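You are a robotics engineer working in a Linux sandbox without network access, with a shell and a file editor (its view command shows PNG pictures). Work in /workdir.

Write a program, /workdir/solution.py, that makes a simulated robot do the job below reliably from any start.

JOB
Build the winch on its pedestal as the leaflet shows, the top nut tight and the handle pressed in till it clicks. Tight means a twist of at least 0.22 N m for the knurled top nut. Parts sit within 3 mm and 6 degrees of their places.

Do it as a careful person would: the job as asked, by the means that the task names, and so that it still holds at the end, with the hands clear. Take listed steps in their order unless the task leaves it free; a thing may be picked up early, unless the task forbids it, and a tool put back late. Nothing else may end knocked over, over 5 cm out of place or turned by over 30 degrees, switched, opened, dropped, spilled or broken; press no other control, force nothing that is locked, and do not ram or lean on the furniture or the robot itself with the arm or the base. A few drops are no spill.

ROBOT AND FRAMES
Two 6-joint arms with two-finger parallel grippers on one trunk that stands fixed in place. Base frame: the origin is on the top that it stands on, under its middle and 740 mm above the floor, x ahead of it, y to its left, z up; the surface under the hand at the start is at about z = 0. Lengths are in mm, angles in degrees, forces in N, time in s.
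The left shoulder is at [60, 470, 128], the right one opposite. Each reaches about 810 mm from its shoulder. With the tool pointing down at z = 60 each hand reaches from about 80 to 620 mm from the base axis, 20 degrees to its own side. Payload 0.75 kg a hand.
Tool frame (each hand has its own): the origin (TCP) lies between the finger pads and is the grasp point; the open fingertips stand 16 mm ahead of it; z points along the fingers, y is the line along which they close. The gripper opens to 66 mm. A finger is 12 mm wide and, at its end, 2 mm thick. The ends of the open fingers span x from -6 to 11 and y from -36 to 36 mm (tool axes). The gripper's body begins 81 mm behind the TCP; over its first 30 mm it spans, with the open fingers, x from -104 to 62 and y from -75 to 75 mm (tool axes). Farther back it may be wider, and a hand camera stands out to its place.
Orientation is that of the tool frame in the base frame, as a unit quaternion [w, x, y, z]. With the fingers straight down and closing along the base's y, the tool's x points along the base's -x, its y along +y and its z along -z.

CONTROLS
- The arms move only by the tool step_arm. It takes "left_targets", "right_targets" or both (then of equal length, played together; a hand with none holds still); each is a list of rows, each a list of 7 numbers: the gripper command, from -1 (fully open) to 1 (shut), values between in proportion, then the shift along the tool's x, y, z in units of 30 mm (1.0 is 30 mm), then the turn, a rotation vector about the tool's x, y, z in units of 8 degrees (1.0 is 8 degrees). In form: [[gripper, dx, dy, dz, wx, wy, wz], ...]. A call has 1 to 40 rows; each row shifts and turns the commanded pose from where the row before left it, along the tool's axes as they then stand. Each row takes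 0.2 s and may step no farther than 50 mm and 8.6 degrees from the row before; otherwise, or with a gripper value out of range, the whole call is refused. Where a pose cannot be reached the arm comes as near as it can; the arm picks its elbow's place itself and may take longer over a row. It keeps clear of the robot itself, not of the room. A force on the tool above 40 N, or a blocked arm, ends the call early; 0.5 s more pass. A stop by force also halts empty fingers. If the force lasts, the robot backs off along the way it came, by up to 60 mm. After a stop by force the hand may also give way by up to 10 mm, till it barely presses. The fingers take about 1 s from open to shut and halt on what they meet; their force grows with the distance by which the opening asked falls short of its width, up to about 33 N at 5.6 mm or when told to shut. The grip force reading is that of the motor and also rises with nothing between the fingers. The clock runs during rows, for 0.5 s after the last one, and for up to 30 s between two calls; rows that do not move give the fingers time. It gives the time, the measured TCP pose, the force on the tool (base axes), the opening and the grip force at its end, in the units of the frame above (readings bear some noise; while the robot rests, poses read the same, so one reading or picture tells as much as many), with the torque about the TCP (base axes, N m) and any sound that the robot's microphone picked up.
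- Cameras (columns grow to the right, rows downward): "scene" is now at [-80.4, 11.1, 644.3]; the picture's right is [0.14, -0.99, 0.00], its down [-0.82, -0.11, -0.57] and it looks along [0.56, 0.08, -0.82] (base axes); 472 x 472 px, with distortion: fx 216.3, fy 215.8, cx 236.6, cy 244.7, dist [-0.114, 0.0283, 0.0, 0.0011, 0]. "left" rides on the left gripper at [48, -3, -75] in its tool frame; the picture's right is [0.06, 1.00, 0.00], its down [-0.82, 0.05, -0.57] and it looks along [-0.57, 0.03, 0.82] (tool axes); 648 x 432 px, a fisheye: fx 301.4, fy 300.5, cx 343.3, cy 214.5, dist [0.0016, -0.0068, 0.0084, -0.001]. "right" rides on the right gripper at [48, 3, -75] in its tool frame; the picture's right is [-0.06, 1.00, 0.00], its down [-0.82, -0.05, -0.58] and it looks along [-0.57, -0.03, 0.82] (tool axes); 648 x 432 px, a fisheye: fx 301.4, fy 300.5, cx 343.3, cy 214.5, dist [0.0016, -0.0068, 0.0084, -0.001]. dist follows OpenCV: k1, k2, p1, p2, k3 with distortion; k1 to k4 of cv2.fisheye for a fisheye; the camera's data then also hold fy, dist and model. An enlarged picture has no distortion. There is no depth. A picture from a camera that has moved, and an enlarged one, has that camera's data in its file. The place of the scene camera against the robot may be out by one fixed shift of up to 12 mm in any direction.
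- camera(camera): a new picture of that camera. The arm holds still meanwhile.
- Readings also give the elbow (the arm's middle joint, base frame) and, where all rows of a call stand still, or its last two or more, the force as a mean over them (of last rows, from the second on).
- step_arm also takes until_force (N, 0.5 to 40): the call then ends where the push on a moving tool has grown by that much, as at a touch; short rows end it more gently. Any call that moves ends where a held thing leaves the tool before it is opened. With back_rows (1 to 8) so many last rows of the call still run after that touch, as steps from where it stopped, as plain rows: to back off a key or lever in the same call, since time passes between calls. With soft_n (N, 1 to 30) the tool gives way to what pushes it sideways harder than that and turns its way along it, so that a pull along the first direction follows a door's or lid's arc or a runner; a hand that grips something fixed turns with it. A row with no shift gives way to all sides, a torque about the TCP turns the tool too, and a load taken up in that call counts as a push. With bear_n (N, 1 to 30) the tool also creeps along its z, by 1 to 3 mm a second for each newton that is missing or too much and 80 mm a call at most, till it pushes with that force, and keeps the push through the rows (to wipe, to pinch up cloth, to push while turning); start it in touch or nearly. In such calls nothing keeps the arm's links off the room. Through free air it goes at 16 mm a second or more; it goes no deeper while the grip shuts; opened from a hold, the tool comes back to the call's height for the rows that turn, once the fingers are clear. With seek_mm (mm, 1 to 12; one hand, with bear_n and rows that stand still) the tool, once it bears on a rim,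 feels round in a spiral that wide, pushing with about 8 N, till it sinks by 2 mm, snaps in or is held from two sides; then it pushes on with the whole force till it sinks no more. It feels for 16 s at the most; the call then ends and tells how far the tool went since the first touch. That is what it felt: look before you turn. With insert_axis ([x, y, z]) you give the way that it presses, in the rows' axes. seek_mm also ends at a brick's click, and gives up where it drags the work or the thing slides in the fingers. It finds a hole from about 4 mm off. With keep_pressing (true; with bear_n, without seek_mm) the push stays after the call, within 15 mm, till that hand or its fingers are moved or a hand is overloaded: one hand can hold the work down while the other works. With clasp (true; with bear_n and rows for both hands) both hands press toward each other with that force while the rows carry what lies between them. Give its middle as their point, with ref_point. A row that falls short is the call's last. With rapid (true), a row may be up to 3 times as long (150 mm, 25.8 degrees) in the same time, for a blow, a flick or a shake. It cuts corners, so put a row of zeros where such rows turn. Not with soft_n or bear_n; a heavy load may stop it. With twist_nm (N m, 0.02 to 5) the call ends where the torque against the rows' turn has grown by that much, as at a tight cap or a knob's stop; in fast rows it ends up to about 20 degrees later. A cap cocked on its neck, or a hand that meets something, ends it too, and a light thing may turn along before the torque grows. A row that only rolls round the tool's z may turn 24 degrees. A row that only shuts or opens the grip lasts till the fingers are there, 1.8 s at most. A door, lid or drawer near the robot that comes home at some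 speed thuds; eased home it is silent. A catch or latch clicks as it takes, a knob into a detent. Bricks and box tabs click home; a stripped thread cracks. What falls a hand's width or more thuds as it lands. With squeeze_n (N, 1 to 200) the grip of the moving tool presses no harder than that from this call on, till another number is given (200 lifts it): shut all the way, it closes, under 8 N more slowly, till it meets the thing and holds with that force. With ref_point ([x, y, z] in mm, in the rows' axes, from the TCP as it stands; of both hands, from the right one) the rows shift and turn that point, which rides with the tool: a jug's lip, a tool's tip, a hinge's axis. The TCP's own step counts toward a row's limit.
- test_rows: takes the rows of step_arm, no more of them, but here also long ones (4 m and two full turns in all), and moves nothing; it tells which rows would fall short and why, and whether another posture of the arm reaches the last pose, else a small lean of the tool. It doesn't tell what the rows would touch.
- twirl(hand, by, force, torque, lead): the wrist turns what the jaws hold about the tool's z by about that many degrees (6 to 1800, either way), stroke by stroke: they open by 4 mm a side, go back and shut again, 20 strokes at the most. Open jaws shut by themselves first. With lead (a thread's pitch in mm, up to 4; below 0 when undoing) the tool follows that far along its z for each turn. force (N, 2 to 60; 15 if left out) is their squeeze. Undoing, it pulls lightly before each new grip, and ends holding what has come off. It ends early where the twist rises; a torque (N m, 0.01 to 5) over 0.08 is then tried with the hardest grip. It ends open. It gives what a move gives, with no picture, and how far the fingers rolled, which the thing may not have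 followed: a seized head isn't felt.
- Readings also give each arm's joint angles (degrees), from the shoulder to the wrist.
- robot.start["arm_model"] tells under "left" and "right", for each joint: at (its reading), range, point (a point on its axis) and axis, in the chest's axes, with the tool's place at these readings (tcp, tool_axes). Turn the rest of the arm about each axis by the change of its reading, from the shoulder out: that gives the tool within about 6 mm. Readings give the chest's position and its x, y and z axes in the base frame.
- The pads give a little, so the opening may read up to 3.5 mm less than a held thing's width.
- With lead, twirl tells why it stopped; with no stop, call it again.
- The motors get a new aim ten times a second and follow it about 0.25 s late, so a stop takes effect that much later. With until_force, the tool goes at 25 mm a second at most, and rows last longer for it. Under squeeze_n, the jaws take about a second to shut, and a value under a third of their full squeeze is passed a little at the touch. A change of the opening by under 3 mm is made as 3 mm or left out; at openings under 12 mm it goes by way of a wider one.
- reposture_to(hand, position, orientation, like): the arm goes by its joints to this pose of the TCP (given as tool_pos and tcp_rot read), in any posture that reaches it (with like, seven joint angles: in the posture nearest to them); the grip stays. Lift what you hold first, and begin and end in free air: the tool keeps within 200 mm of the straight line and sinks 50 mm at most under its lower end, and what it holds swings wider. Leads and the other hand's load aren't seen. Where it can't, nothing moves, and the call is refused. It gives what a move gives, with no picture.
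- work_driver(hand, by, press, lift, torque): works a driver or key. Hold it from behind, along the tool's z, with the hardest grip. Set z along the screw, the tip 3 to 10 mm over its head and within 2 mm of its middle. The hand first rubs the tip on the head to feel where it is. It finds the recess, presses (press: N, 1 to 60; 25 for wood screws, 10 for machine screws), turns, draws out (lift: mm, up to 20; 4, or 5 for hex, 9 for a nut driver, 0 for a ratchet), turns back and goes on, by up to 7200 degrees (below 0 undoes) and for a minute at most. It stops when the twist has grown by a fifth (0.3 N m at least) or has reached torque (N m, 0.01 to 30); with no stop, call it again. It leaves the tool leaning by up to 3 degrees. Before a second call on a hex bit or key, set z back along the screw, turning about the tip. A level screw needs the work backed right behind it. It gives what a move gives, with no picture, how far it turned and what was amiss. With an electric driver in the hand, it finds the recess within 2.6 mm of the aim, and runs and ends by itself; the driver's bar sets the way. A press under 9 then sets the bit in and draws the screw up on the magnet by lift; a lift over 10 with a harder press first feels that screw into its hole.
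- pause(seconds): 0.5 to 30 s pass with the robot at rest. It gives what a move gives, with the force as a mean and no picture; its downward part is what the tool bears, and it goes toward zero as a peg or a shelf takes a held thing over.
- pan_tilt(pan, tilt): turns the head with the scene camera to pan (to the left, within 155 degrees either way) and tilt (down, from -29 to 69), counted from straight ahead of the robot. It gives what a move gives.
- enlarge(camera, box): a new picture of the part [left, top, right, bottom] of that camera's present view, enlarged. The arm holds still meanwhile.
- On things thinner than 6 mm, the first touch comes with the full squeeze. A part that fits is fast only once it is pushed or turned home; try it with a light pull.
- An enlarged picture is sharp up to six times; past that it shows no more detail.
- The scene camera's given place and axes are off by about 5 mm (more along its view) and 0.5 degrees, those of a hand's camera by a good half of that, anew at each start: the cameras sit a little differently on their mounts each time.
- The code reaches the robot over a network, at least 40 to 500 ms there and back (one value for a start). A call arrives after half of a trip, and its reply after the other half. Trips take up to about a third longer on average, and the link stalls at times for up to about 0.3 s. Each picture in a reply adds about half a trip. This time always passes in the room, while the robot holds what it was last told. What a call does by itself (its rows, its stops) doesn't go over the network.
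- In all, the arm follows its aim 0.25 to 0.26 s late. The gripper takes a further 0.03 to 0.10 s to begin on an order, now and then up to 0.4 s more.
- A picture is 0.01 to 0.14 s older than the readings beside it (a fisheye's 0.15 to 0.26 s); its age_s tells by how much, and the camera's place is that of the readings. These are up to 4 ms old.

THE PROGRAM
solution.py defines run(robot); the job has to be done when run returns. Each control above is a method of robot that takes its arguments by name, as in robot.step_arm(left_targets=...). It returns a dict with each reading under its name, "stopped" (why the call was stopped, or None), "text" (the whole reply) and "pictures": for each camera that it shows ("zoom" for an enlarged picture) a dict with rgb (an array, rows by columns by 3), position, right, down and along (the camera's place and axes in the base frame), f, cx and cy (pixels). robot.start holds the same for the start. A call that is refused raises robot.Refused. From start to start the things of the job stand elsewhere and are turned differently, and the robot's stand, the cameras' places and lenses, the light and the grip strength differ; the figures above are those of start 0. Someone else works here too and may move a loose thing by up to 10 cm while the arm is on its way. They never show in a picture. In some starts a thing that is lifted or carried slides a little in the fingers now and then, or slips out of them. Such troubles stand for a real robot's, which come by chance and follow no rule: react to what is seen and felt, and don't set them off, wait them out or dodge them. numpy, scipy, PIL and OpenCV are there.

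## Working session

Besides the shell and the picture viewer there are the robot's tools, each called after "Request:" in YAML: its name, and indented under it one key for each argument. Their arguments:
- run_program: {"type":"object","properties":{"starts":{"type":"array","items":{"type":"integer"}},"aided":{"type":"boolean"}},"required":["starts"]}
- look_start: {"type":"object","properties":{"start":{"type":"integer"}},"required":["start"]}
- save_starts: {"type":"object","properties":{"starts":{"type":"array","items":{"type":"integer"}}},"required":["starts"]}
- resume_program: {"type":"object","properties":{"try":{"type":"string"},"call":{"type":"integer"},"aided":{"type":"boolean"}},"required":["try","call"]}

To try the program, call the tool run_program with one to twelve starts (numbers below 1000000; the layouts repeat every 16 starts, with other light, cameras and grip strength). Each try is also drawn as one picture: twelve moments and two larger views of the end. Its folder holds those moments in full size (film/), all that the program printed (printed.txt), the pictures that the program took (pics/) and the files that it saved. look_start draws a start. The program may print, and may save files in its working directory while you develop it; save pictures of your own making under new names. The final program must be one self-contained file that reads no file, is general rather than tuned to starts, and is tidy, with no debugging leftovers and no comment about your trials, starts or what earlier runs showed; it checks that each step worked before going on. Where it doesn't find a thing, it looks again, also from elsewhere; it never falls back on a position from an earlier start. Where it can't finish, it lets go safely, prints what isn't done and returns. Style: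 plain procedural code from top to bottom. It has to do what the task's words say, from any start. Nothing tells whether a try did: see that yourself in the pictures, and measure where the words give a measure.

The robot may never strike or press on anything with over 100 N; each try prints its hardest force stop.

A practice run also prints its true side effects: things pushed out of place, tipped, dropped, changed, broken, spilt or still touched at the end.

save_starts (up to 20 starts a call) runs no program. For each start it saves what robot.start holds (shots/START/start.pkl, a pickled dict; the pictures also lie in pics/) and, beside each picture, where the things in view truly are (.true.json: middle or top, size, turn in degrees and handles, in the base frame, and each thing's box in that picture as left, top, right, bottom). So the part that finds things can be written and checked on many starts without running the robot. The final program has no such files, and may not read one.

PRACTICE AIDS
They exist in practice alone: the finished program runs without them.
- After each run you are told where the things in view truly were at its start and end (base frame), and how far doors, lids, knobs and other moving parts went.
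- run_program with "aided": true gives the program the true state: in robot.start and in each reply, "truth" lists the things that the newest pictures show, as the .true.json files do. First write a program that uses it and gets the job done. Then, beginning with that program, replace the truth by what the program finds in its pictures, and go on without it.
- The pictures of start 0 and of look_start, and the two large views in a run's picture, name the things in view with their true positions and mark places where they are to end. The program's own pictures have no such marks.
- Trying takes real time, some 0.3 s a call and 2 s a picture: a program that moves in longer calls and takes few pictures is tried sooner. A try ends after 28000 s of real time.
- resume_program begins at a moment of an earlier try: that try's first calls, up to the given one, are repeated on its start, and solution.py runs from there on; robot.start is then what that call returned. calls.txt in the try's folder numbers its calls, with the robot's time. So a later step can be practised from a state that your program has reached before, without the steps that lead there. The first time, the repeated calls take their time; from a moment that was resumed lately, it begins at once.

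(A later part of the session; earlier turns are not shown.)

```bash
cd /workdir && ls && wc -l src/*.py t/*.py dev/*.py
```

```text
build.py
dev
pics
runs
shots
solution.py
src
start0
t
v
   106 src/00_head.py
    69 src/10_geometry.py
   191 src/20_arm.py
   155 src/30_paths.py
   198 src/40_vision.py
   156 src/50_calibrate.py
   161 src/60_parts.py
   139 src/70_plan.py
   188 src/80_handle.py
    34 t/aid.py
    27 t/m1.py
    23 t/m2.py
    11 t/m3.py
    23 t/m4.py
    14 t/m5.py
    59 dev/base.py
    34 dev/debug.py
    28 dev/err1.py
    20 dev/err2.py
     7 dev/fake.py
    53 dev/fing.py
    13 dev/fm.py
    42 dev/kin.py
    13 dev/lag1.py
     4 dev/ld.py
  1365 dev/lib.py
    33 dev/m7.py
    40 dev/mont.py
    90 dev/mot.py
    42 dev/ped1.py
    53 dev/ped2.py
    21 dev/pnp0.py
    26 dev/sect.py
   102 dev/trk.py
  3540 total
```

```bash
cd /workdir && cat src/00_head.py src/10_geometry.py src/20_arm.py
```

```text
"""Builds the self-tailing winch on its pedestal, part by part as the leaflet shows."""
import itertools

import cv2
import numpy as np
from numpy.linalg import inv, norm
from scipy.optimize import least_squares
from scipy.spatial.distance import cdist
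from scipy.spatial.transform import Rotation
from debug import *  #D

# ---------------------------------------------------------------- the robot
HANDS = ('left', 'right')
OTHER = {'left': 'right', 'right': 'left'}
SHOULDER = {'left': np.array([60., 470, 128]), 'right': np.array([60., -470, 128])}
TURN_SIGN = {'left': -1, 'right': 1}
UPPER_ARM, FOREARM, HAND_LENGTH = (60, 0, 300), 300, 200
JOINT_RANGE = np.array([[-60, -100, 16, -150, 14, -174], [150, 68, 176, 150, 125, 174]])
PARK_POSTURE = np.array([5., -35, 108, 0, 100, 0])
MIDDLE_POSTURE = np.array([45., -10, 75, 0, 100, 0])
JOINT_SETS = np.array(list(itertools.product((0, 1), repeat=6)))[1:]
FREE_AIR = 28
ESCAPE_STEPS = np.array([12 * np.array(step) / norm(step) for step in itertools.product((-1, 0, 1), (-1, 0, 1), (0, 1))
                         if any(step)])
JITTER = np.array([0.08, 0.1, 0.12, 0.12, 0.15, 0.15])
# How far the six joint readings, the shoulder's place and the camera's seat may be out.
ERROR_SPREAD = np.array([3.] * 6 + [12, 12, 5] + [5] * 3 + [1.2] * 3)
FAINTEST_EDGE = 0.004
SEARCH_PATTERN = [(0, 0)] * 2 + [(r * np.cos(a), r * np.sin(a)) for r, n in ((1.3, 6), (2.6, 10))
                                 for a in np.arange(n) * 2 * np.pi / n]

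# The gripping face of a finger (x, z in the hand's frame), whose end is at z = 16.
PAD = np.array([(-1.9, 16), (8.1, 16), (13, 0), (-7.6, 0)])

# ---------------------------------------------------------------- the pedestal, from the foot of its post
POST_TOP, BOSS_TOP, POCKET_TOP = 183.1, 37.3, 38
BOSSES = ((0, 35), (0, -35))
BASE_POCKETS = ((29.9, 22.1, 141), (-29.9, -22.1, -39))
DRUM_POCKETS = ((0, 26, 180), (0, -26, 0))

# ---------------------------------------------------------------- the parts, each from the middle of its foot
# section: the cut (radius, height) through a round part, over its top from the inside to the outside.
# width: across the fingers.  bite: how far the fingers reach down over the top.  leans: of the hand, camera side up.
# turns: the hand's headings against the part.  alike: the turn after which the part looks the same (0: any).
SMALL_LEANS = (35, 40, 30, -30, -40)
RING_LEANS = (40, 25, 10, 0, -15, -30, -40)
KINDS = {
    'pedestal': dict(section=[(0, 120), (8.39, 120), (8.39, 181.6), (9.65, POST_TOP), (13.73, POST_TOP), (14.95, 181.6),
                              (14.95, 50), (18, 50), (18, 25), (61.9, 25), (61.9, 20)], alike=180),
    'pin': dict(section=[(0, 30), (3, 30), (4, 29), (4, 1)], width=8, bite=10, leans=SMALL_LEANS),
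    'gear': dict(section=[(4.25, 0), (4.25, 12), (16, 12), (16, 0)], width=31.5, bite=8, leans=SMALL_LEANS,
                 turns=(11.25,), alike=22.5),
    'pawl': dict(section=[(0, 14), (8.5, 14), (8.5, 0)], width=17, bite=6.5, leans=SMALL_LEANS, turns=(90, -90), alike=360),
    'washer': dict(section=[(15.25, 1), (15.25, 4), (16.25, 5), (24.45, 5), (24.95, 4.5), (24.95, 0.5)], width=50, bite=7,
                   leans=(45,) + RING_LEANS),
    'cage': dict(section=[(15.35, 1), (15.35, 23), (16.35, 24), (20.5, 24), (21, 23.5), (21, 0.5)], width=42, bite=13,
                 leans=(45,) + RING_LEANS),
    'spacer': dict(section=[(15.3, 1), (15.3, 9), (16.3, 10), (19.95, 10), (20.45, 9.5), (20.45, 0.5)], width=41, bite=7,
                   leans=(45,) + RING_LEANS),
    'drum': dict(section=[(21.3, 31), (21.3, 89), (22.3, 90), (39, 90), (39, 86), (31, 83), (28, 79), (28, 48), (30, 45),
                          (57, 33.5), (59.9, 29.5), (59.9, 0)], width=56, bite=30, leans=(-65, -55),
                 turns=range(0, 180, 15), alike=180),
    'deep jaw': dict(section=[(15.3, 22), (15.3, 33), (16.3, 34), (21, 34), (22, 33), (22, 24), (42, 19), (42, 0)],
                     width=44, bite=7.5, leans=RING_LEANS),
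    'ring': dict(section=[(22.3, 1), (22.3, 8), (23.3, 9), (26.95, 9), (27.45, 8.5), (27.45, 0.5)], width=55, bite=6.5,
                 leans=RING_LEANS),
    'flat jaw': dict(section=[(15.3, 1), (15.3, 14), (16.3, 15), (21, 15), (22, 14), (22, 6.3), (42, 4.5), (42, 1)],
                     width=44, bite=6.5, leans=RING_LEANS),
    'feeder': dict(section=[(15.25, 1), (15.25, 8), (16.25, 9), (22.45, 9), (22.95, 8.5), (22.95, 0.5)], width=46, bite=6.5,
                   leans=RING_LEANS, turns=(0, 25, -25, 50, -50, 180, 155, -155, 130, -130), alike=360),
    'nut': dict(section=[(15.3, 1), (15.3, 11), (16.3, 12), (24.45, 12), (25, 11.5), (25, 0.5)], width=50.5, bite=8,
                leans=(0, -8, -15, 15, -25, 25, -40)),
    'spindle': dict(section=[(0, 104), (8.6, 104), (8.6, 121), (9.6, 122), (11.95, 122), (12.45, 121.5), (12.45, 100),
                             (8, 100), (8, 1)], width=25, bite=18, leans=(20, 0, -20, 40, -40, -60)),
}
PAWL_TOP = [(-8, 1.55), (-6, 3.63), (-2.85, 3.63), (7.25, 1.47)]
PAWL_SIDE = [(-8.5, 1.7), (-6.2, 4), (-2.8, 4), (8.5, 1.6)]
POCKET_RIMS = ([(-10, 2.5), (-6.7, 5.5), (-2.6, 5.5), (10, 2.9)], [(-11.2, 3), (-7.2, 6.7), (-2.5, 6.7), (11.2, 3.8)])

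# ---------------------------------------------------------------- the leaflet's steps
# The part, what carries it, its seat there (x, y, z, turn), and the heights over the seat at which it is clear of
# the work, at which its close fit begins, and at which it may be let go.
DROPS = (2, 10, 20, 35, 50)
STEPS = [dict(zip(('kind', 'on', 'seat', 'clear', 'entry', 'release'), row)) for row in [
    *[('pin', 'pedestal', (x, y, 25, 0), 12.3, 12.3, (1,)) for x, y in BOSSES],
    *[('gear', 'pedestal', (x, y, BOSS_TOP, 0), 17.7, 17.7, (1,)) for x, y in BOSSES],
    *[('pawl', 'pedestal', (x, y, POCKET_TOP - 5, turn), 5, 5, (1,)) for x, y, turn in BASE_POCKETS],
    *[(kind, 'pedestal', (0, 0, z, 0), POST_TOP - z, POST_TOP - z, DROPS)
      for kind, z in (('washer', 50), ('cage', 55), ('spacer', 79), ('cage', 89))],
    ('drum', 'pedestal', (0, 0, 26, 90), 157, 57, (1,)),
    *[('pawl', 'drum', (x, y, 94, turn), 5, 5, (1,)) for x, y, turn in DRUM_POCKETS],
    ('deep jaw', 'pedestal', (0, 0, 116, 0), 67, 46, DROPS[:2]),
    ('ring', 'pedestal', (0, 0, 140, 0), 43, 10, (2, 5)),
    ('flat jaw', 'pedestal', (0, 0, 150, 0), 33, 33, (1,)),
    ('feeder', 'pedestal', (0, 0, 165, 180), 18, 18, (1,)),
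    ('nut', 'pedestal', (0, 0, 180, 0), 3, 3, (0,)),
    ('spindle', 'pedestal', (0, 0, 83, 0), 100, 100, (1,)),
]]

ARM, JOB = {}, {}


class Trouble(Exception):
    """A step did not work."""


# ---------------------------------------------------------------- geometry
# Poses are 4 x 4 matrices (or stacks of them), lengths mm, angles degrees.

def about(axis, degrees):
    """The turn about the x, y or z axis (0, 1, 2)."""
    a = np.radians(degrees)
    i, j = (axis + 1) % 3, (axis + 2) % 3
    m = np.zeros(np.shape(a) + (4, 4))
    m[..., axis, axis] = m[..., 3, 3] = 1
    m[..., i, i] = m[..., j, j] = np.cos(a)
    m[..., j, i], m[..., i, j] = np.sin(a), -np.sin(a)
    return m


def shift(x, y, z):
    m = np.tile(np.eye(4), np.broadcast(x, y, z).shape + (1, 1))
    m[..., 0, 3], m[..., 1, 3], m[..., 2, 3] = x, y, z
    return m


def pose(six):
    """The pose of a shift and a rotation vector."""
    m = np.eye(4)
    m[:3, 3] = six[:3]
    m[:3, :3] = cv2.Rodrigues(np.radians(np.asarray(six[3:], float)))[0]
    return m


def six_of(m):
    return np.r_[m[:3, 3], Rotation.from_matrix(m[:3, :3]).as_rotvec(degrees=True)]


def carry(m, points):
    """Points taken through a pose."""
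    points = np.asarray(points, float)
    moved = points @ np.swapaxes(m[..., :3, :3], -1, -2)
    return moved + (m[..., :3, 3] if points.ndim == 1 else m[..., None, :3, 3])


def nudged(m, six, point=(0, 0, 0)):
    """A pose shifted, and turned about a point of its own, along the outer axes."""
    centre = carry(m, point)
    return shift(*centre) @ pose(six) @ shift(*-centre) @ m


def gap(a, b, point=(0, 0, 0)):
    """The nudge that takes pose a to pose b."""
    return np.r_[carry(b, point) - carry(a, point), six_of(b @ inv(a))[3:]]


def wrap(degrees):
    return (degrees + 180) % 360 - 180


def heading(v):
    return np.degrees(np.arctan2(v[..., 1], v[..., 0]))


def lean_of(m):
    """How far a pose's z axis is from upright."""
    return np.degrees(np.arccos(np.clip(m[..., 2, 2], -1, 1)))


def slopes(function, x, step=0.01):
    """A function's value and its derivatives."""
    value = function(x)
    return value, np.stack([(function(x + d) - value) / step for d in step * np.eye(len(x))], -1)


# ---------------------------------------------------------------- the arms' kinematics

def chain(h, q):
    """The elbow, wrist and tool frames at joint angles q."""
    q = np.asarray(q, float)
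    s = TURN_SIGN[h]
    elbow = shift(*SHOULDER[h]) @ about(2, s * q[..., 0]) @ about(1, q[..., 1]) @ shift(*UPPER_ARM)
    wrist = elbow @ about(1, q[..., 2]) @ shift(0, 0, FOREARM)
    tool = wrist @ about(2, s * q[..., 3]) @ about(1, q[..., 4]) @ about(2, s * q[..., 5])
    return elbow, wrist, tool @ shift(0, 0, HAND_LENGTH)


def solve_chain(h, tool):
    """The joint angles of a tool frame; not-a-number beyond the reach."""
    s = TURN_SIGN[h]
    w = tool[..., :3, 3] - HAND_LENGTH * tool[..., :3, 2] - SHOULDER[h]
    upper, offset = norm(UPPER_ARM), np.degrees(np.arctan2(UPPER_ARM[0], UPPER_ARM[2]))
    d = norm(w, axis=-1)
    with np.errstate(invalid='ignore'):
        at_shoulder = np.degrees(np.arccos((upper ** 2 + d ** 2 - FOREARM ** 2) / (2 * upper * d)))
        at_elbow = np.degrees(np.arccos((upper ** 2 + FOREARM ** 2 - d ** 2) / (2 * upper * FOREARM)))
    lift = np.degrees(np.arccos(w[..., 2] / d)) - at_shoulder - offset
    bend = 180 - at_elbow + offset
    m = about(1, -lift - bend) @ about(2, -heading(w)) @ tool
    return np.stack([s * heading(w), lift, bend, s * heading(m[..., :2, 2]), lean_of(m),
                     s * heading(m[..., 2, :2] * [-1, 1])], -1)


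def camera_pose(h, q, errors=None):
    """Where a hand's camera truly is at the joint readings q."""
    e = ARM[h]['errors'] if errors is None else errors
    return shift(*e[6:9]) @ chain(h, q + e[:6])[2] @ ARM[h]['mount'] @ pose(e[9:])


def hand_pose(h, q=None):
    """Where the fingers truly are, now or at the joint readings q."""
    return camera_pose(h, ARM[h]['q'] if q is None else q) @ inv(ARM[h]['eye'])


def joints_for(h, hand):
    """The joint readings at which the fingers truly are at this pose."""
    e = ARM[h]['errors']
    tool = shift(*-e[6:9]) @ hand @ ARM[h]['eye'] @ inv(ARM[h]['mount'] @ pose(e[9:]))
    return solve_chain(h, tool) - e[:6]


def joint_room(q):
    """The degrees left to the nearest joint limit, or till the wrist is over the shoulder; below zero out of reach."""
    lift, bend = np.radians(q[..., 1]), np.radians(q[..., 2])
    outward = UPPER_ARM[0] * np.cos(lift) + UPPER_ARM[2] * np.sin(lift) + FOREARM * np.sin(lift + bend)
    room = np.minimum(q - JOINT_RANGE[0], JOINT_RANGE[1] - q).min(-1)
    return np.nan_to_num(np.minimum(room, (outward - 70) / 4), nan=-90)


def droop(h, q):
    """How far each joint's command lies from its reading at rest, and the friction's play about that."""
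    elbow, _, tool = chain(h, q)
    reach = norm(carry(tool, (0, 0, -110))[:2] - SHOULDER[h][:2])
    inner = (elbow[:2, 3] - SHOULDER[h][:2]) @ about(2, TURN_SIGN[h] * q[0])[:2, 0]
    shoulder_sag, elbow_sag = 0.0022 * reach + 0.0012 * inner, 0.0027 * abs(reach - inner)
    return (np.array([0, -shoulder_sag, -elbow_sag, 0, 0, 0]),
            np.array([0.2, 0.1 + 0.5 * shoulder_sag, 0.1 + 0.45 * elbow_sag, 0.13, 0.12, 0.25]))


# ---------------------------------------------------------------- moving

def take_readings(reply):
    for h, arm in ARM.items():
        tool = shift(*reply[h + '_tool_pos'])
        tool[:3, :3] = Rotation.from_quat(np.roll(reply[h + '_tcp_rot'], -1)).as_matrix()
        arm['q'] = solve_chain(h, tool)
        if joint_room(arm['q']) < -20:
            arm['q'] = np.delete(reply[h + '_joint angles'], 2)
        arm['tool'] = tool
        arm['width'] = reply[h + '_grip_width']
        arm['reply'] = reply  #D


def play(h, aims, **options):
    """Commands a list of joint angles, one a row. Returns why the arm stopped, or None."""
    arm = ARM[h]
    for first in range(0, len(aims), 40):
        part = [arm['aim']] + list(aims[first:first + 40])
        tools = chain(h, part)[2]
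        steps = [six_of(inv(a) @ b) / [30, 30, 30, 8, 8, 8] for a, b in zip(tools, tools[1:])]
        rows = [[arm['grip']] + np.where(abs(step) < 1e-9, 0, step).tolist() for step in steps]
        reply = JOB['robot'].step_arm(**{h + '_targets': rows}, **options)
        arm['aim'] = part[-1]
        take_readings(reply)
        note_call(h, reply)  #D
        if reply['stopped'] or 'out of reach' in reply['text']:
            arm['aim'], arm['adrift'] = arm['q'] + arm['sag'], True
            return reply['stopped'] or 'out of reach'
    return None


def spaced(h, way, pace=1.0):
    """Rows along a way of joint angles, each within what a row may step."""
    way = np.array(way)
    fine = np.vstack([way[:1]] + [np.linspace(a, b, 13)[1:] for a, b in zip(way, way[1:])])
    tools = chain(h, fine)[2]
    far = norm(np.diff(tools[:, :3, 3], axis=0), axis=1)
    turned = np.degrees(norm(np.diff(tools[:, :3, :3], axis=0), axis=(1, 2))) / np.sqrt(2)
    cost = np.max([far / 42, turned / 7.5, abs(np.diff(fine, axis=0)).max(1) / 12], 0) / pace
    total = np.r_[0, np.cumsum(cost + 1e-9)]
    marks = np.linspace(0, total[-1], int(total[-1]) + 2)[1:]
    return list(np.stack([np.interp(marks, total, column) for column in fine.T], 1))


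def follow(h, way, pace=1.0, wait=2):
    """Leads the joints' readings along a way, allowing for sag and friction. At the end each joint is aimed at the
    middle of its play, where it does not creep."""
    arm = ARM[h]
    own_sag = np.clip(arm['sag'] - droop(h, arm['q'])[0], -1.5, 1.5)
    aims, last = [arm['aim']], arm['q']
    for q in way:
        sag, slack = droop(h, q)
        aims.append(q + sag + own_sag + slack * np.clip((q - last) / 0.3, -1, 1))
        last = q
    stopped = play(h, spaced(h, aims, pace) + aims[-1:] * wait + [last + sag + own_sag])
    lag = aims[-1] - arm['q']
    arm['sag'] = droop(h, arm['q'])[0] + own_sag / 2 if stopped else np.clip(sag + own_sag, lag - slack, lag + slack)
    return stopped


def line(h, start, goal):
    """The joint readings along a straight move of the hand."""
    change = gap(start, goal)
    count = 1 + int(max(norm(change[:3]) / 12, norm(change[3:]) / 5))
    return joints_for(h, np.array([nudged(start, change * k / count) for k in range(1, count + 1)]))


def glide(h, goal, pace=0.5, wait=2):
    way = line(h, hand_pose(h), goal)
    if joint_room(way).min() < -3:
        raise Trouble('the %s arm cannot reach' % h)
    return follow(h, way, pace, wait)


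def creep(h, goal, point, tolerance):
    """One small correction toward a hand pose. Friction and the motors' jitter make every joint that moves
    miss a little, so only those move that are worth it; the others are aimed at the middle of their play."""
    arm = ARM[h]
    q = arm['q']
    slack = droop(h, q)[1]
    miss, effect = slopes(lambda x: gap(goal, hand_pose(h, x), point) / tolerance, q)
    best = None
    for moving in JOINT_SETS:
        part = effect * moving
        change = -np.linalg.solve(part.T @ part + 0.3 * np.eye(6), part.T @ miss)
        cost = norm(miss + effect @ change) ** 2 + norm(part * JITTER) ** 2
        if best is None or cost < best[0]:
            best = cost, change
    change = best[1]
    aim = q + change + arm['sag'] + slack * np.sign(change.round(4))
    stopped = play(h, spaced(h, [arm['aim'], aim], 0.25) + [aim] * 2 + [q + change + arm['sag']])
    lag, moved = aim - arm['q'], arm['q'] - q
    edge = lag - slack * np.sign(moved)
    arm['sag'] = np.where(abs(moved) > 0.08, 0.5 * (arm['sag'] + edge), arm['sag'])
    arm['sag'] = np.clip(arm['sag'], lag - slack, lag + slack)
    return stopped


def settle(h, goal, point=(0, 0, 0), across=0.5, up=1.0, turn=0.8, tries=12):
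    """Brings a point of the hand to its place at this pose. Tells whether it got within the tolerances."""
    tolerance = np.array([across, across, up, turn, turn, turn])
    for attempt in range(tries + 1):
        miss = gap(goal, hand_pose(h), point) / tolerance
        note_settle(h, attempt, miss * tolerance)  #D
        if max(norm(miss[:2]), abs(miss[2:]).max()) < 1 + 0.6 * attempt / tries:
            return True
        if attempt == tries or creep(h, goal, point, tolerance):
            return False


def set_fingers(h, width, **options):
    """Opens the fingers to a width; at 0 they shut on what is between them."""
    arm = ARM[h]
    arm['grip'] = float(np.clip(1 - width / 33, -1, 1))
    play(h, [arm['aim']] * 2, **options)


def reposture(h, q):
    """Goes by the robot's own joint move, after which the commanded pose is known exactly."""
    tool = chain(h, q)[2]
    take_readings(JOB['robot'].reposture_to(
        hand=h, position=tool[:3, 3].tolist(), like=np.insert(q, 2, 0).tolist(),
        orientation=np.roll(Rotation.from_matrix(tool[:3, :3]).as_quat(), 1).tolist()))
    ARM[h].update(aim=np.array(q, float), adrift=False)
```

```bash
cd /workdir && cat src/30_paths.py src/40_vision.py
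```

```text
# ---------------------------------------------------------------- keeping clear
# An obstacle is an upright rounded block: x, y, turn, half length, half width, rounding, top.

def block(x, y, radius, top, turn=0, length=0, width=0):
    return [x, y, turn, length, width, radius, top]


def hand_balls(width):
    """Balls (x, y, z, radius) that stand for a gripper with its fingers this far apart."""
    balls = []
    for z in (16, 10, 3, -5, -14, -24, -34, -45):
        k = (16 - z) / 61
        for x in np.linspace(-4 - 22 * k, 9 + 20 * k, 3 + int(4 * k)):
            balls += [(x, s * (width / 2 + t), z, 0) for s in (-1, 1) for t in (0, 2.5 + 21.5 * k)]
    balls += [(x, s * (width / 2 + t), -58, 0) for x in (-19, 0, 19) for s in (-1, 1) for t in (0, 12, 24)]
    balls += [(x, y, z, 0) for x, z in ((19, -70), (0, -70), (-19, -70), (30, -94), (-30, -94))
              for y in np.linspace(-75, 75, 13)]
    balls += [(x, y, z, 0) for x, z in ((-87, -90), (-95, -93), (-104, -113), (-68, -130), (-70, -97), (-50, -100))
              for y in (-22, -7, 7, 22)]
    balls += [(x, y, z, 0) for x, z in ((54, -70), (63, -83), (50, -93), (41, -80)) for y in (-11, 0, 11)]
    balls += [(0, y, -115, 33) for y in (-15, 15)] + [(0, 0, z, 36) for z in (-145, -175, -200, -225)]
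    return np.array(balls, float)


def distances(balls, obstacles):
    """How far each ball is from the nearest obstacle."""
    o = np.array(obstacles, float).reshape(-1, 7)
    flat = balls.reshape(-1, 4)
    near = flat[:, 2] - flat[:, 3]
    for x, y, turn, length, width, radius, top in o:
        size = np.hypot(length, width) + radius + 80
        k = np.flatnonzero((abs(flat[:, 0] - x) < size) & (abs(flat[:, 1] - y) < size) & (flat[:, 2] < top + 80))
        local = abs((flat[k, :2] - (x, y)) @ about(2, turn)[:2, :2])
        side = norm(np.maximum(local - (length, width), 0), axis=1) - radius
        above = flat[k, 2] - top
        apart = np.where((side > 0) & (above > 0), np.hypot(side, above), np.maximum(side, above))
        near[k] = np.minimum(near[k], apart - flat[k, 3])
    return near.reshape(balls.shape[:-1])


def arm_balls(h, q, width, load=None):
    """The balls of a hand, of what it holds and of its forearm, at a stack of joint readings."""
    own = hand_balls(width) if load is None else np.vstack([hand_balls(width), load])
    elbow, wrist, _ = chain(h, q + ARM[h]['errors'][:6])
    forearm = np.stack([elbow[:, :3, 3] * k + wrist[:, :3, 3] * (1 - k) for k in np.linspace(0.15, 1, 6)], 1)
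    centres = np.concatenate([carry(hand_pose(h, q), own[:, :3]), forearm + ARM[h]['errors'][6:9]], 1)
    radii = np.broadcast_to(np.r_[own[:, 3], [42] * 6], centres.shape[:2])
    return np.dstack([centres, radii])


def clearance(h, q, width, obstacles, load=None, tips=0, alone=False):
    """The least distance of an arm from the obstacles, the top and the other arm, for a stack of joint readings.
    The fingers' ends count as so much (tips) farther off."""
    q = np.atleast_2d(q)
    clear = np.full(len(q), -99.0)
    ok = joint_room(q) > -10
    if ok.any():
        balls = arm_balls(h, q[ok], width, load)
        apart = distances(balls, obstacles)
        own = hand_balls(width)
        apart[:, :len(own)] += tips * np.clip((own[:, 2] + 20) / 30, 0, 1)
        clear[ok] = apart.min(1)
    if ok.any() and not alone:
        other = OTHER[h]
        theirs = arm_balls(other, ARM[other]['q'][None], ARM[other]['width'], ARM[other]['load'])[0]
        theirs = np.vstack([theirs[theirs[:, 3] > 0], theirs[::5]])
        mine = np.concatenate([balls[:, ::4], balls[:, -12:]], 1)
        between = cdist(mine[..., :3].reshape(-1, 3), theirs[:, :3]) - theirs[:, 3] - mine[..., 3].reshape(-1, 1)
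        clear[ok] = np.minimum(clear[ok], between.reshape(len(mine), -1).min(1) - 20)
    return clear


def risen(h, q, height):
    """A way straight up by this height, drawn in toward the shoulder where the arm's reach ends."""
    start = hand_pose(h, q)
    inward = SHOULDER[h][:2] - start[:2, 3]
    way, drawn = [], 0
    for up in np.arange(20, height + 10, 20):
        pulls = drawn + np.arange(0, 45, 4.0)
        x, y = np.outer(inward / norm(inward), pulls)
        options = joints_for(h, shift(x, y, up) @ start)
        good = (joint_room(options) > min(1, joint_room(q) - 1)) & (abs(options - q).max(1) < 90)
        if not good.any():
            break
        q, drawn = options[good.argmax()], pulls[good.argmax()]
        way.append(q)
    return way


def escape(h, q, obstacles):
    """A way from the joint readings q out into free air, each step toward the most room."""
    arm = ARM[h]
    way, clear = [q], clearance(h, q, arm['width'], obstacles, arm['load'])[0]
    while clear < FREE_AIR + 4 and len(way) < 20:
        options = joints_for(h, shift(*ESCAPE_STEPS.T) @ hand_pose(h, way[-1]))
        good = (joint_room(options) > min(1, joint_room(q) - 1)) & (abs(options - way[-1]).max(1) < 25)
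        clears = np.where(good, clearance(h, options, arm['width'], obstacles, arm['load']), -99)
        best = (clears + 0.25 * ESCAPE_STEPS[:, 2]).argmax()
        if clears[best] < clear - 0.5:
            break
        way.append(options[best])
        clear = clears[best]
    return way


def through(knots):
    return [q for a, b in zip(knots, knots[1:]) for q in np.linspace(a, b, 3 + int(abs(b - a).max() / 2.5))[1:]]


def route(h, goal, obstacles):
    """A clear way to the joint readings goal: straight, or else out, up, across and down."""
    arm = ARM[h]

    def clear_of(way):
        return clearance(h, np.array(way), arm['width'], obstacles, arm['load'])
    way = through([arm['q'], goal])
    hands = hand_pose(h, np.array(way))[:, :3, 3]
    wanted = [clear_of(q) - 2 + 0.25 * norm(hands - hand_pose(h, q)[:3, 3], axis=1) for q in (arm['q'], goal)]
    if (clear_of(way) > np.minimum(FREE_AIR, np.min(wanted, 0))).all():
        return way
    out, back = escape(h, arm['q'], obstacles), escape(h, goal, obstacles)
    wanted = min(FREE_AIR, clear_of([out[-1], back[-1]]).min() - 2)
    offsets = np.random.default_rng(0).normal(size=(20, 6)) * np.linspace(3, 25, 20)[:, None]
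    offsets[:, 1] -= np.linspace(15, 50, 20)
    vias = np.clip((out[-1] + back[-1]) / 2 + offsets, JOINT_RANGE[0] + 8, JOINT_RANGE[1] - 8)
    best = None
    for via in [[], *vias[:, None], [MIDDLE_POSTURE]]:
        for level in (0, 110, 150, 190, 230, 270, 310) if len(via) == 0 else (0, 250):
            up, down = ([q] + risen(h, q, level - hand_pose(h, q)[2, 3]) for q in (out[-1], back[-1]))
            way = up[1:] + through([up[-1], *via, down[-1]]) + down[-2::-1]
            clear = clear_of(way).min()
            if best is None or clear > best[0]:
                best = clear, out[1:] + way + back[-2::-1]
            if clear >= wanted:
                return best[1]
    if best[0] < min(12, wanted):
        raise Trouble('no clear way for the %s arm' % h)
    return best[1]


def travel(h, goal):
    """Takes an arm through free air to the joint readings goal."""
    arm = ARM[h]
    if arm['adrift']:
        reposture(h, arm['aim'])
    stopped = follow(h, route(h, goal, all_obstacles()), 0.7 if arm['load'] is not None else 1.0, 3)
    if stopped:
        raise Trouble('the %s arm was stopped on its way: %s' % (h, stopped))


def park(h):
    if abs(ARM[h]['q'] - PARK_POSTURE).max() > 5:
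        travel(h, PARK_POSTURE)


# ---------------------------------------------------------------- cameras

def given_pose(picture):
    m = shift(*picture['position'])
    u, _, v = np.linalg.svd(np.array([picture['right'], picture['down'], picture['along']], float).T)
    m[:3, :3] = u @ v
    return m


def project(picture, points):
    """The pixels of points given in the camera's own frame."""
    x, y, z = points[..., 0], points[..., 1], points[..., 2]
    k = picture.get('dist')
    if picture.get('model') == 'fisheye':
        r = np.hypot(x, y) + 1e-9
        angle = np.arctan2(r, z)
        scale = angle * np.polyval([k[3], k[2], k[1], k[0], 1], angle ** 2) / r
        u, v = x * scale, y * scale
    else:
        u, v = x / np.maximum(z, 1e-3), y / np.maximum(z, 1e-3)
        if k is not None:
            r2 = np.minimum(u * u + v * v, 4)
            scale = np.polyval([k[4], k[1], k[0], 1], r2)
            u, v = (u * scale + 2 * k[2] * u * v + k[3] * (r2 + 2 * u * u),
                    v * scale + 2 * k[3] * u * v + k[2] * (r2 + 2 * v * v))
    return np.stack([picture['f'] * u + picture['cx'], picture.get('fy', picture['f']) * v + picture['cy']], -1)


def pixels(picture, points):
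    """The pixels of points of the room."""
    return project(picture, carry(inv(picture['pose']), points))


def snap(camera, points=None, margin=10):
    """A new picture; with points (in the camera's own frame), an enlarged one that takes them in."""
    if points is None:
        reply = JOB['robot'].camera(camera=camera)
    else:
        whole = JOB['lens'][camera]
        size = np.array(whole['rgb'].shape[1::-1])
        spots = np.clip(project(whole, np.asarray(points, float)), 0, size)
        half = np.clip(np.ptp(spots, axis=0).max() / 2 + margin, 40, size.min() / 2)
        middle = np.clip((spots.min(0) + spots.max(0)) / 2, half, size - half)
        reply = JOB['robot'].enlarge(camera=camera, box=[int(v) for v in np.r_[middle - half, middle + half]])
    picture = dict(next(iter(reply['pictures'].values())), camera=camera)
    if camera in ARM:
        picture.update(q=ARM[camera]['q'], width=ARM[camera]['width'], pose=camera_pose(camera, ARM[camera]['q']))
    else:
        picture['pose'] = JOB['head_error'] @ given_pose(picture)
    note_picture(picture, reply)  #D
    return picture


def sample(image, spots):
    spots = spots.astype(np.float32)
    return cv2.remap(image, spots[..., 0], spots[..., 1], cv2.INTER_LINEAR, borderMode=cv2.BORDER_REPLICATE)


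def tones(picture):
    """Log brightness and two colour differences, in which an edge is as strong in shade as in light."""
    if 'tones' not in picture:
        level = np.log(cv2.GaussianBlur(picture['rgb'].astype(np.float32), (0, 0), 1.0) + 4) / 2
        picture['tones'] = np.dstack([level.mean(2), 1.5 * (level[..., 0] - level[..., 1]), level[..., 1] - level[..., 2]])
    return picture['tones']


# ---------------------------------------------------------------- fitting a thing's edges to pictures
# Edges are rows of a point and the direction of the edge there, in the thing's own frame.

def circle(radius, z, centre=(0, 0), count=40):
    a = (np.arange(count) + 0.5) * 2 * np.pi / count
    return np.c_[centre[0] + radius * np.cos(a), centre[1] + radius * np.sin(a), np.full(count, z),
                 -np.sin(a), np.cos(a), np.zeros(count)]


def segment(a, b, count=8):
    a, b = np.array(a, float), np.array(b, float)
    return np.c_[a + (np.arange(count)[:, None] + 0.5) / count * (b - a), np.tile((b - a) / norm(b - a), (count, 1))]


def polygon(corners, z, spacing=1.5):
    corners = np.c_[corners, np.full(len(corners), z)]
    return np.vstack([segment(a, b, 1 + int(norm(b - a) / spacing)) for a, b in zip(corners, np.roll(corners, -1, 0))])


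def flanks(radius, low, high, eye, centre=(0, 0), count=10):
    """The two outlines of an upright cylinder, seen from the eye."""
    towards = eye[:2] - centre
    spread = np.degrees(np.arccos(min(radius / (norm(towards) + 1e-9), 1)))
    feet = [centre + radius * about(2, heading(towards) + s * spread)[:2, 0] for s in (-1, 1)]
    return np.vstack([segment([*foot, low], [*foot, high], count) for foot in feet])


def behind(points, eye, radius, low, high, centre=(0, 0)):
    """Which points an upright cylinder hides from the eye."""
    ray, start = eye - points[:, :3], points[:, :2] - centre
    a, b = (ray[:, :2] ** 2).sum(1) + 1e-9, (start * ray[:, :2]).sum(1)
    square = b * b - a * ((start ** 2).sum(1) - radius ** 2)
    root = np.sqrt(np.maximum(square, 0))
    levels = np.sort((np.array([low, high]) - points[:, 2:3]) / (ray[:, 2:] + 1e-9), axis=1)
    enter = np.maximum(np.maximum((-b - root) / a, levels[:, 0]), 0)
    return (square > 0) & (np.minimum(np.minimum((root - b) / a, levels[:, 1]), 1) > enter)


def edge_pixels(picture, seen, edges):
    """Where edges lie in a picture, and their normals; seen is the thing's pose in the camera's frame."""
    spots = project(picture, carry(seen, edges[:, :3]))
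    along = project(picture, carry(seen, edges[:, :3] + 0.1 * edges[:, 3:6])) - spots
    along /= norm(along, axis=1, keepdims=True) + 1e-12
    return spots, along[:, ::-1] * [-1, 1]


def uncovered(picture, spots, border=4):
    """Which pixels lie in the picture and are not behind the camera's own fingers."""
    height, width = picture['rgb'].shape[:2]
    inside = ((spots > border) & (spots < (width - border - 1, height - border - 1))).all(-1)
    if 'fingers' not in picture:
        picture['fingers'] = finger_mask(picture)
    return inside & (picture['fingers'][np.clip(spots[..., 1], 0, height - 1).astype(int),
                                        np.clip(spots[..., 0], 0, width - 1).astype(int)] == 0)


def nearest_edges(picture, spots, normals, reach):
    """How far along each normal the likeliest edge of the picture lies, and its strength."""
    steps = np.arange(-reach - 2, reach + 3.0)
    across = spots[:, None] + steps[:, None] * normals[:, None]
    strip = sum(sample(tones(picture), across + k * normals[:, None, ::-1] * [-1, 1]) for k in (-2, 0, 2)) / 3
    slope = norm(strip[:, 2:] - strip[:, :-2], axis=2) / 2
    peaks = (slope[:, 1:-1] >= slope[:, 2:]) & (slope[:, 1:-1] > slope[:, :-2])
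    score = peaks * np.sqrt(slope[:, 1:-1]) * np.exp(-(steps[2:-2] / reach) ** 2)
    rows, best = np.arange(len(spots)), score.argmax(1) + 1
    before, top, after = slope[rows, best - 1], slope[rows, best], slope[rows, best + 1]
    offset = steps[best + 1] + np.clip(0.5 * (before - after) / (before - 2 * top + after - 1e-12), -0.5, 0.5)
    return offset, top * (score.max(1) > 0)


def fit_edges(pictures, edges_from, seen_in, x, spread, reaches=(10, 6, 4, 3), prior=None):
    """Fits the numbers x so that a thing's edges lie on those of the pictures. seen_in(x, picture) is the thing's
    pose in the camera's frame, edges_from(eye, picture) its visible edges, spread how far x may be from the prior.
    Returns x, the share of the visible edges that were met, their number, and what the pictures tell about x."""
    x = np.array(x, float)
    prior = x.copy() if prior is None else prior
    stiffness = np.diag(1 / np.asarray(spread, float) ** 2)
    for reach in reaches:
        misses, effects, count = [np.zeros(0)], [np.zeros((0, len(x)))], 0
        for picture in pictures:
            seen = seen_in(x, picture)
            edges = edges_from(inv(seen)[:3, 3], picture)
            spots, normals = edge_pixels(picture, seen, edges)
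            keep = uncovered(picture, spots)
            if not keep.any():
                continue
            edges, spots, normals = edges[keep], spots[keep], normals[keep]
            offset, strength = nearest_edges(picture, spots, normals, reach)
            effect = slopes(lambda y: (project(picture, carry(seen_in(y, picture), edges[:, :3])) * normals).sum(1), x)[1]
            misses.append(-offset[strength > FAINTEST_EDGE])
            effects.append(effect[strength > FAINTEST_EDGE])
            count += len(edges)
        miss, effect, change = np.concatenate(misses), np.vstack(effects), np.zeros(len(x))
        for scale in np.linspace(reach / 2, reach / 5, 8):
            weight = 1 / (1 + ((miss + effect @ change) / scale) ** 2) ** 2
            told = effect.T @ (effect * weight[:, None])
            change = -np.linalg.solve(told + stiffness, effect.T @ (weight * miss) + stiffness @ (x - prior))
        x += change
    return x, (abs(miss + effect @ change) < 1.2).sum() / max(count, 1), count, told


def slide_to_match(picture, guesses, edges, reach):
    """Of some guesses at a thing's pose in the camera's frame, the one that matches the picture best when it is
    slid by up to reach pixels. Returns its index, the slide and the match."""
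    shrink = max(1.0, reach / 30)
    key = ('ridges', round(shrink, 1))
    shrink = key[1]
    if key not in picture:
        small = cv2.resize(tones(picture), None, fx=1 / shrink, fy=1 / shrink, interpolation=cv2.INTER_AREA)
        small = cv2.GaussianBlur(small, (0, 0), 1.0)
        free = uncovered(picture, (np.dstack(np.meshgrid(*map(np.arange, small.shape[1::-1]))) + 0.5) * shrink)
        gx, gy = cv2.Sobel(small, -1, 1, 0) / 8, cv2.Sobel(small, -1, 0, 1) / 8
        picture[key] = []
        for a in np.arange(8) * np.pi / 8:
            ridge = norm(gx * np.float32(np.cos(a)) + gy * np.float32(np.sin(a)), axis=2)
            ridge /= ridge + 0.02
            picture[key].append(np.pad((ridge - cv2.GaussianBlur(ridge, (0, 0), 6)) * free, 70))
    ridges, r = picture[key], int(reach / shrink) + 1
    best = None
    for index, seen in enumerate(guesses):
        spots, normals = edge_pixels(picture, seen, edges)
        match = np.zeros((2 * r + 1, 2 * r + 1), np.float32)
        corners = np.round((spots + 0.5) / shrink - 0.5).astype(int) + 70 - r
        for (u, v), k in zip(corners, np.round(heading(normals) / 22.5).astype(int) % 8):
            if 0 <= u < ridges[k].shape[1] - 2 * r and 0 <= v < ridges[k].shape[0] - 2 * r:
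                match += ridges[k][v:v + 2 * r + 1, u:u + 2 * r + 1]
        v, u = np.unravel_index(match.argmax(), match.shape)
        if best is None or match[v, u] / len(edges) > best[2]:
            best = index, np.array([u - r, v - r]) * shrink, match[v, u] / len(edges)
    return best
```

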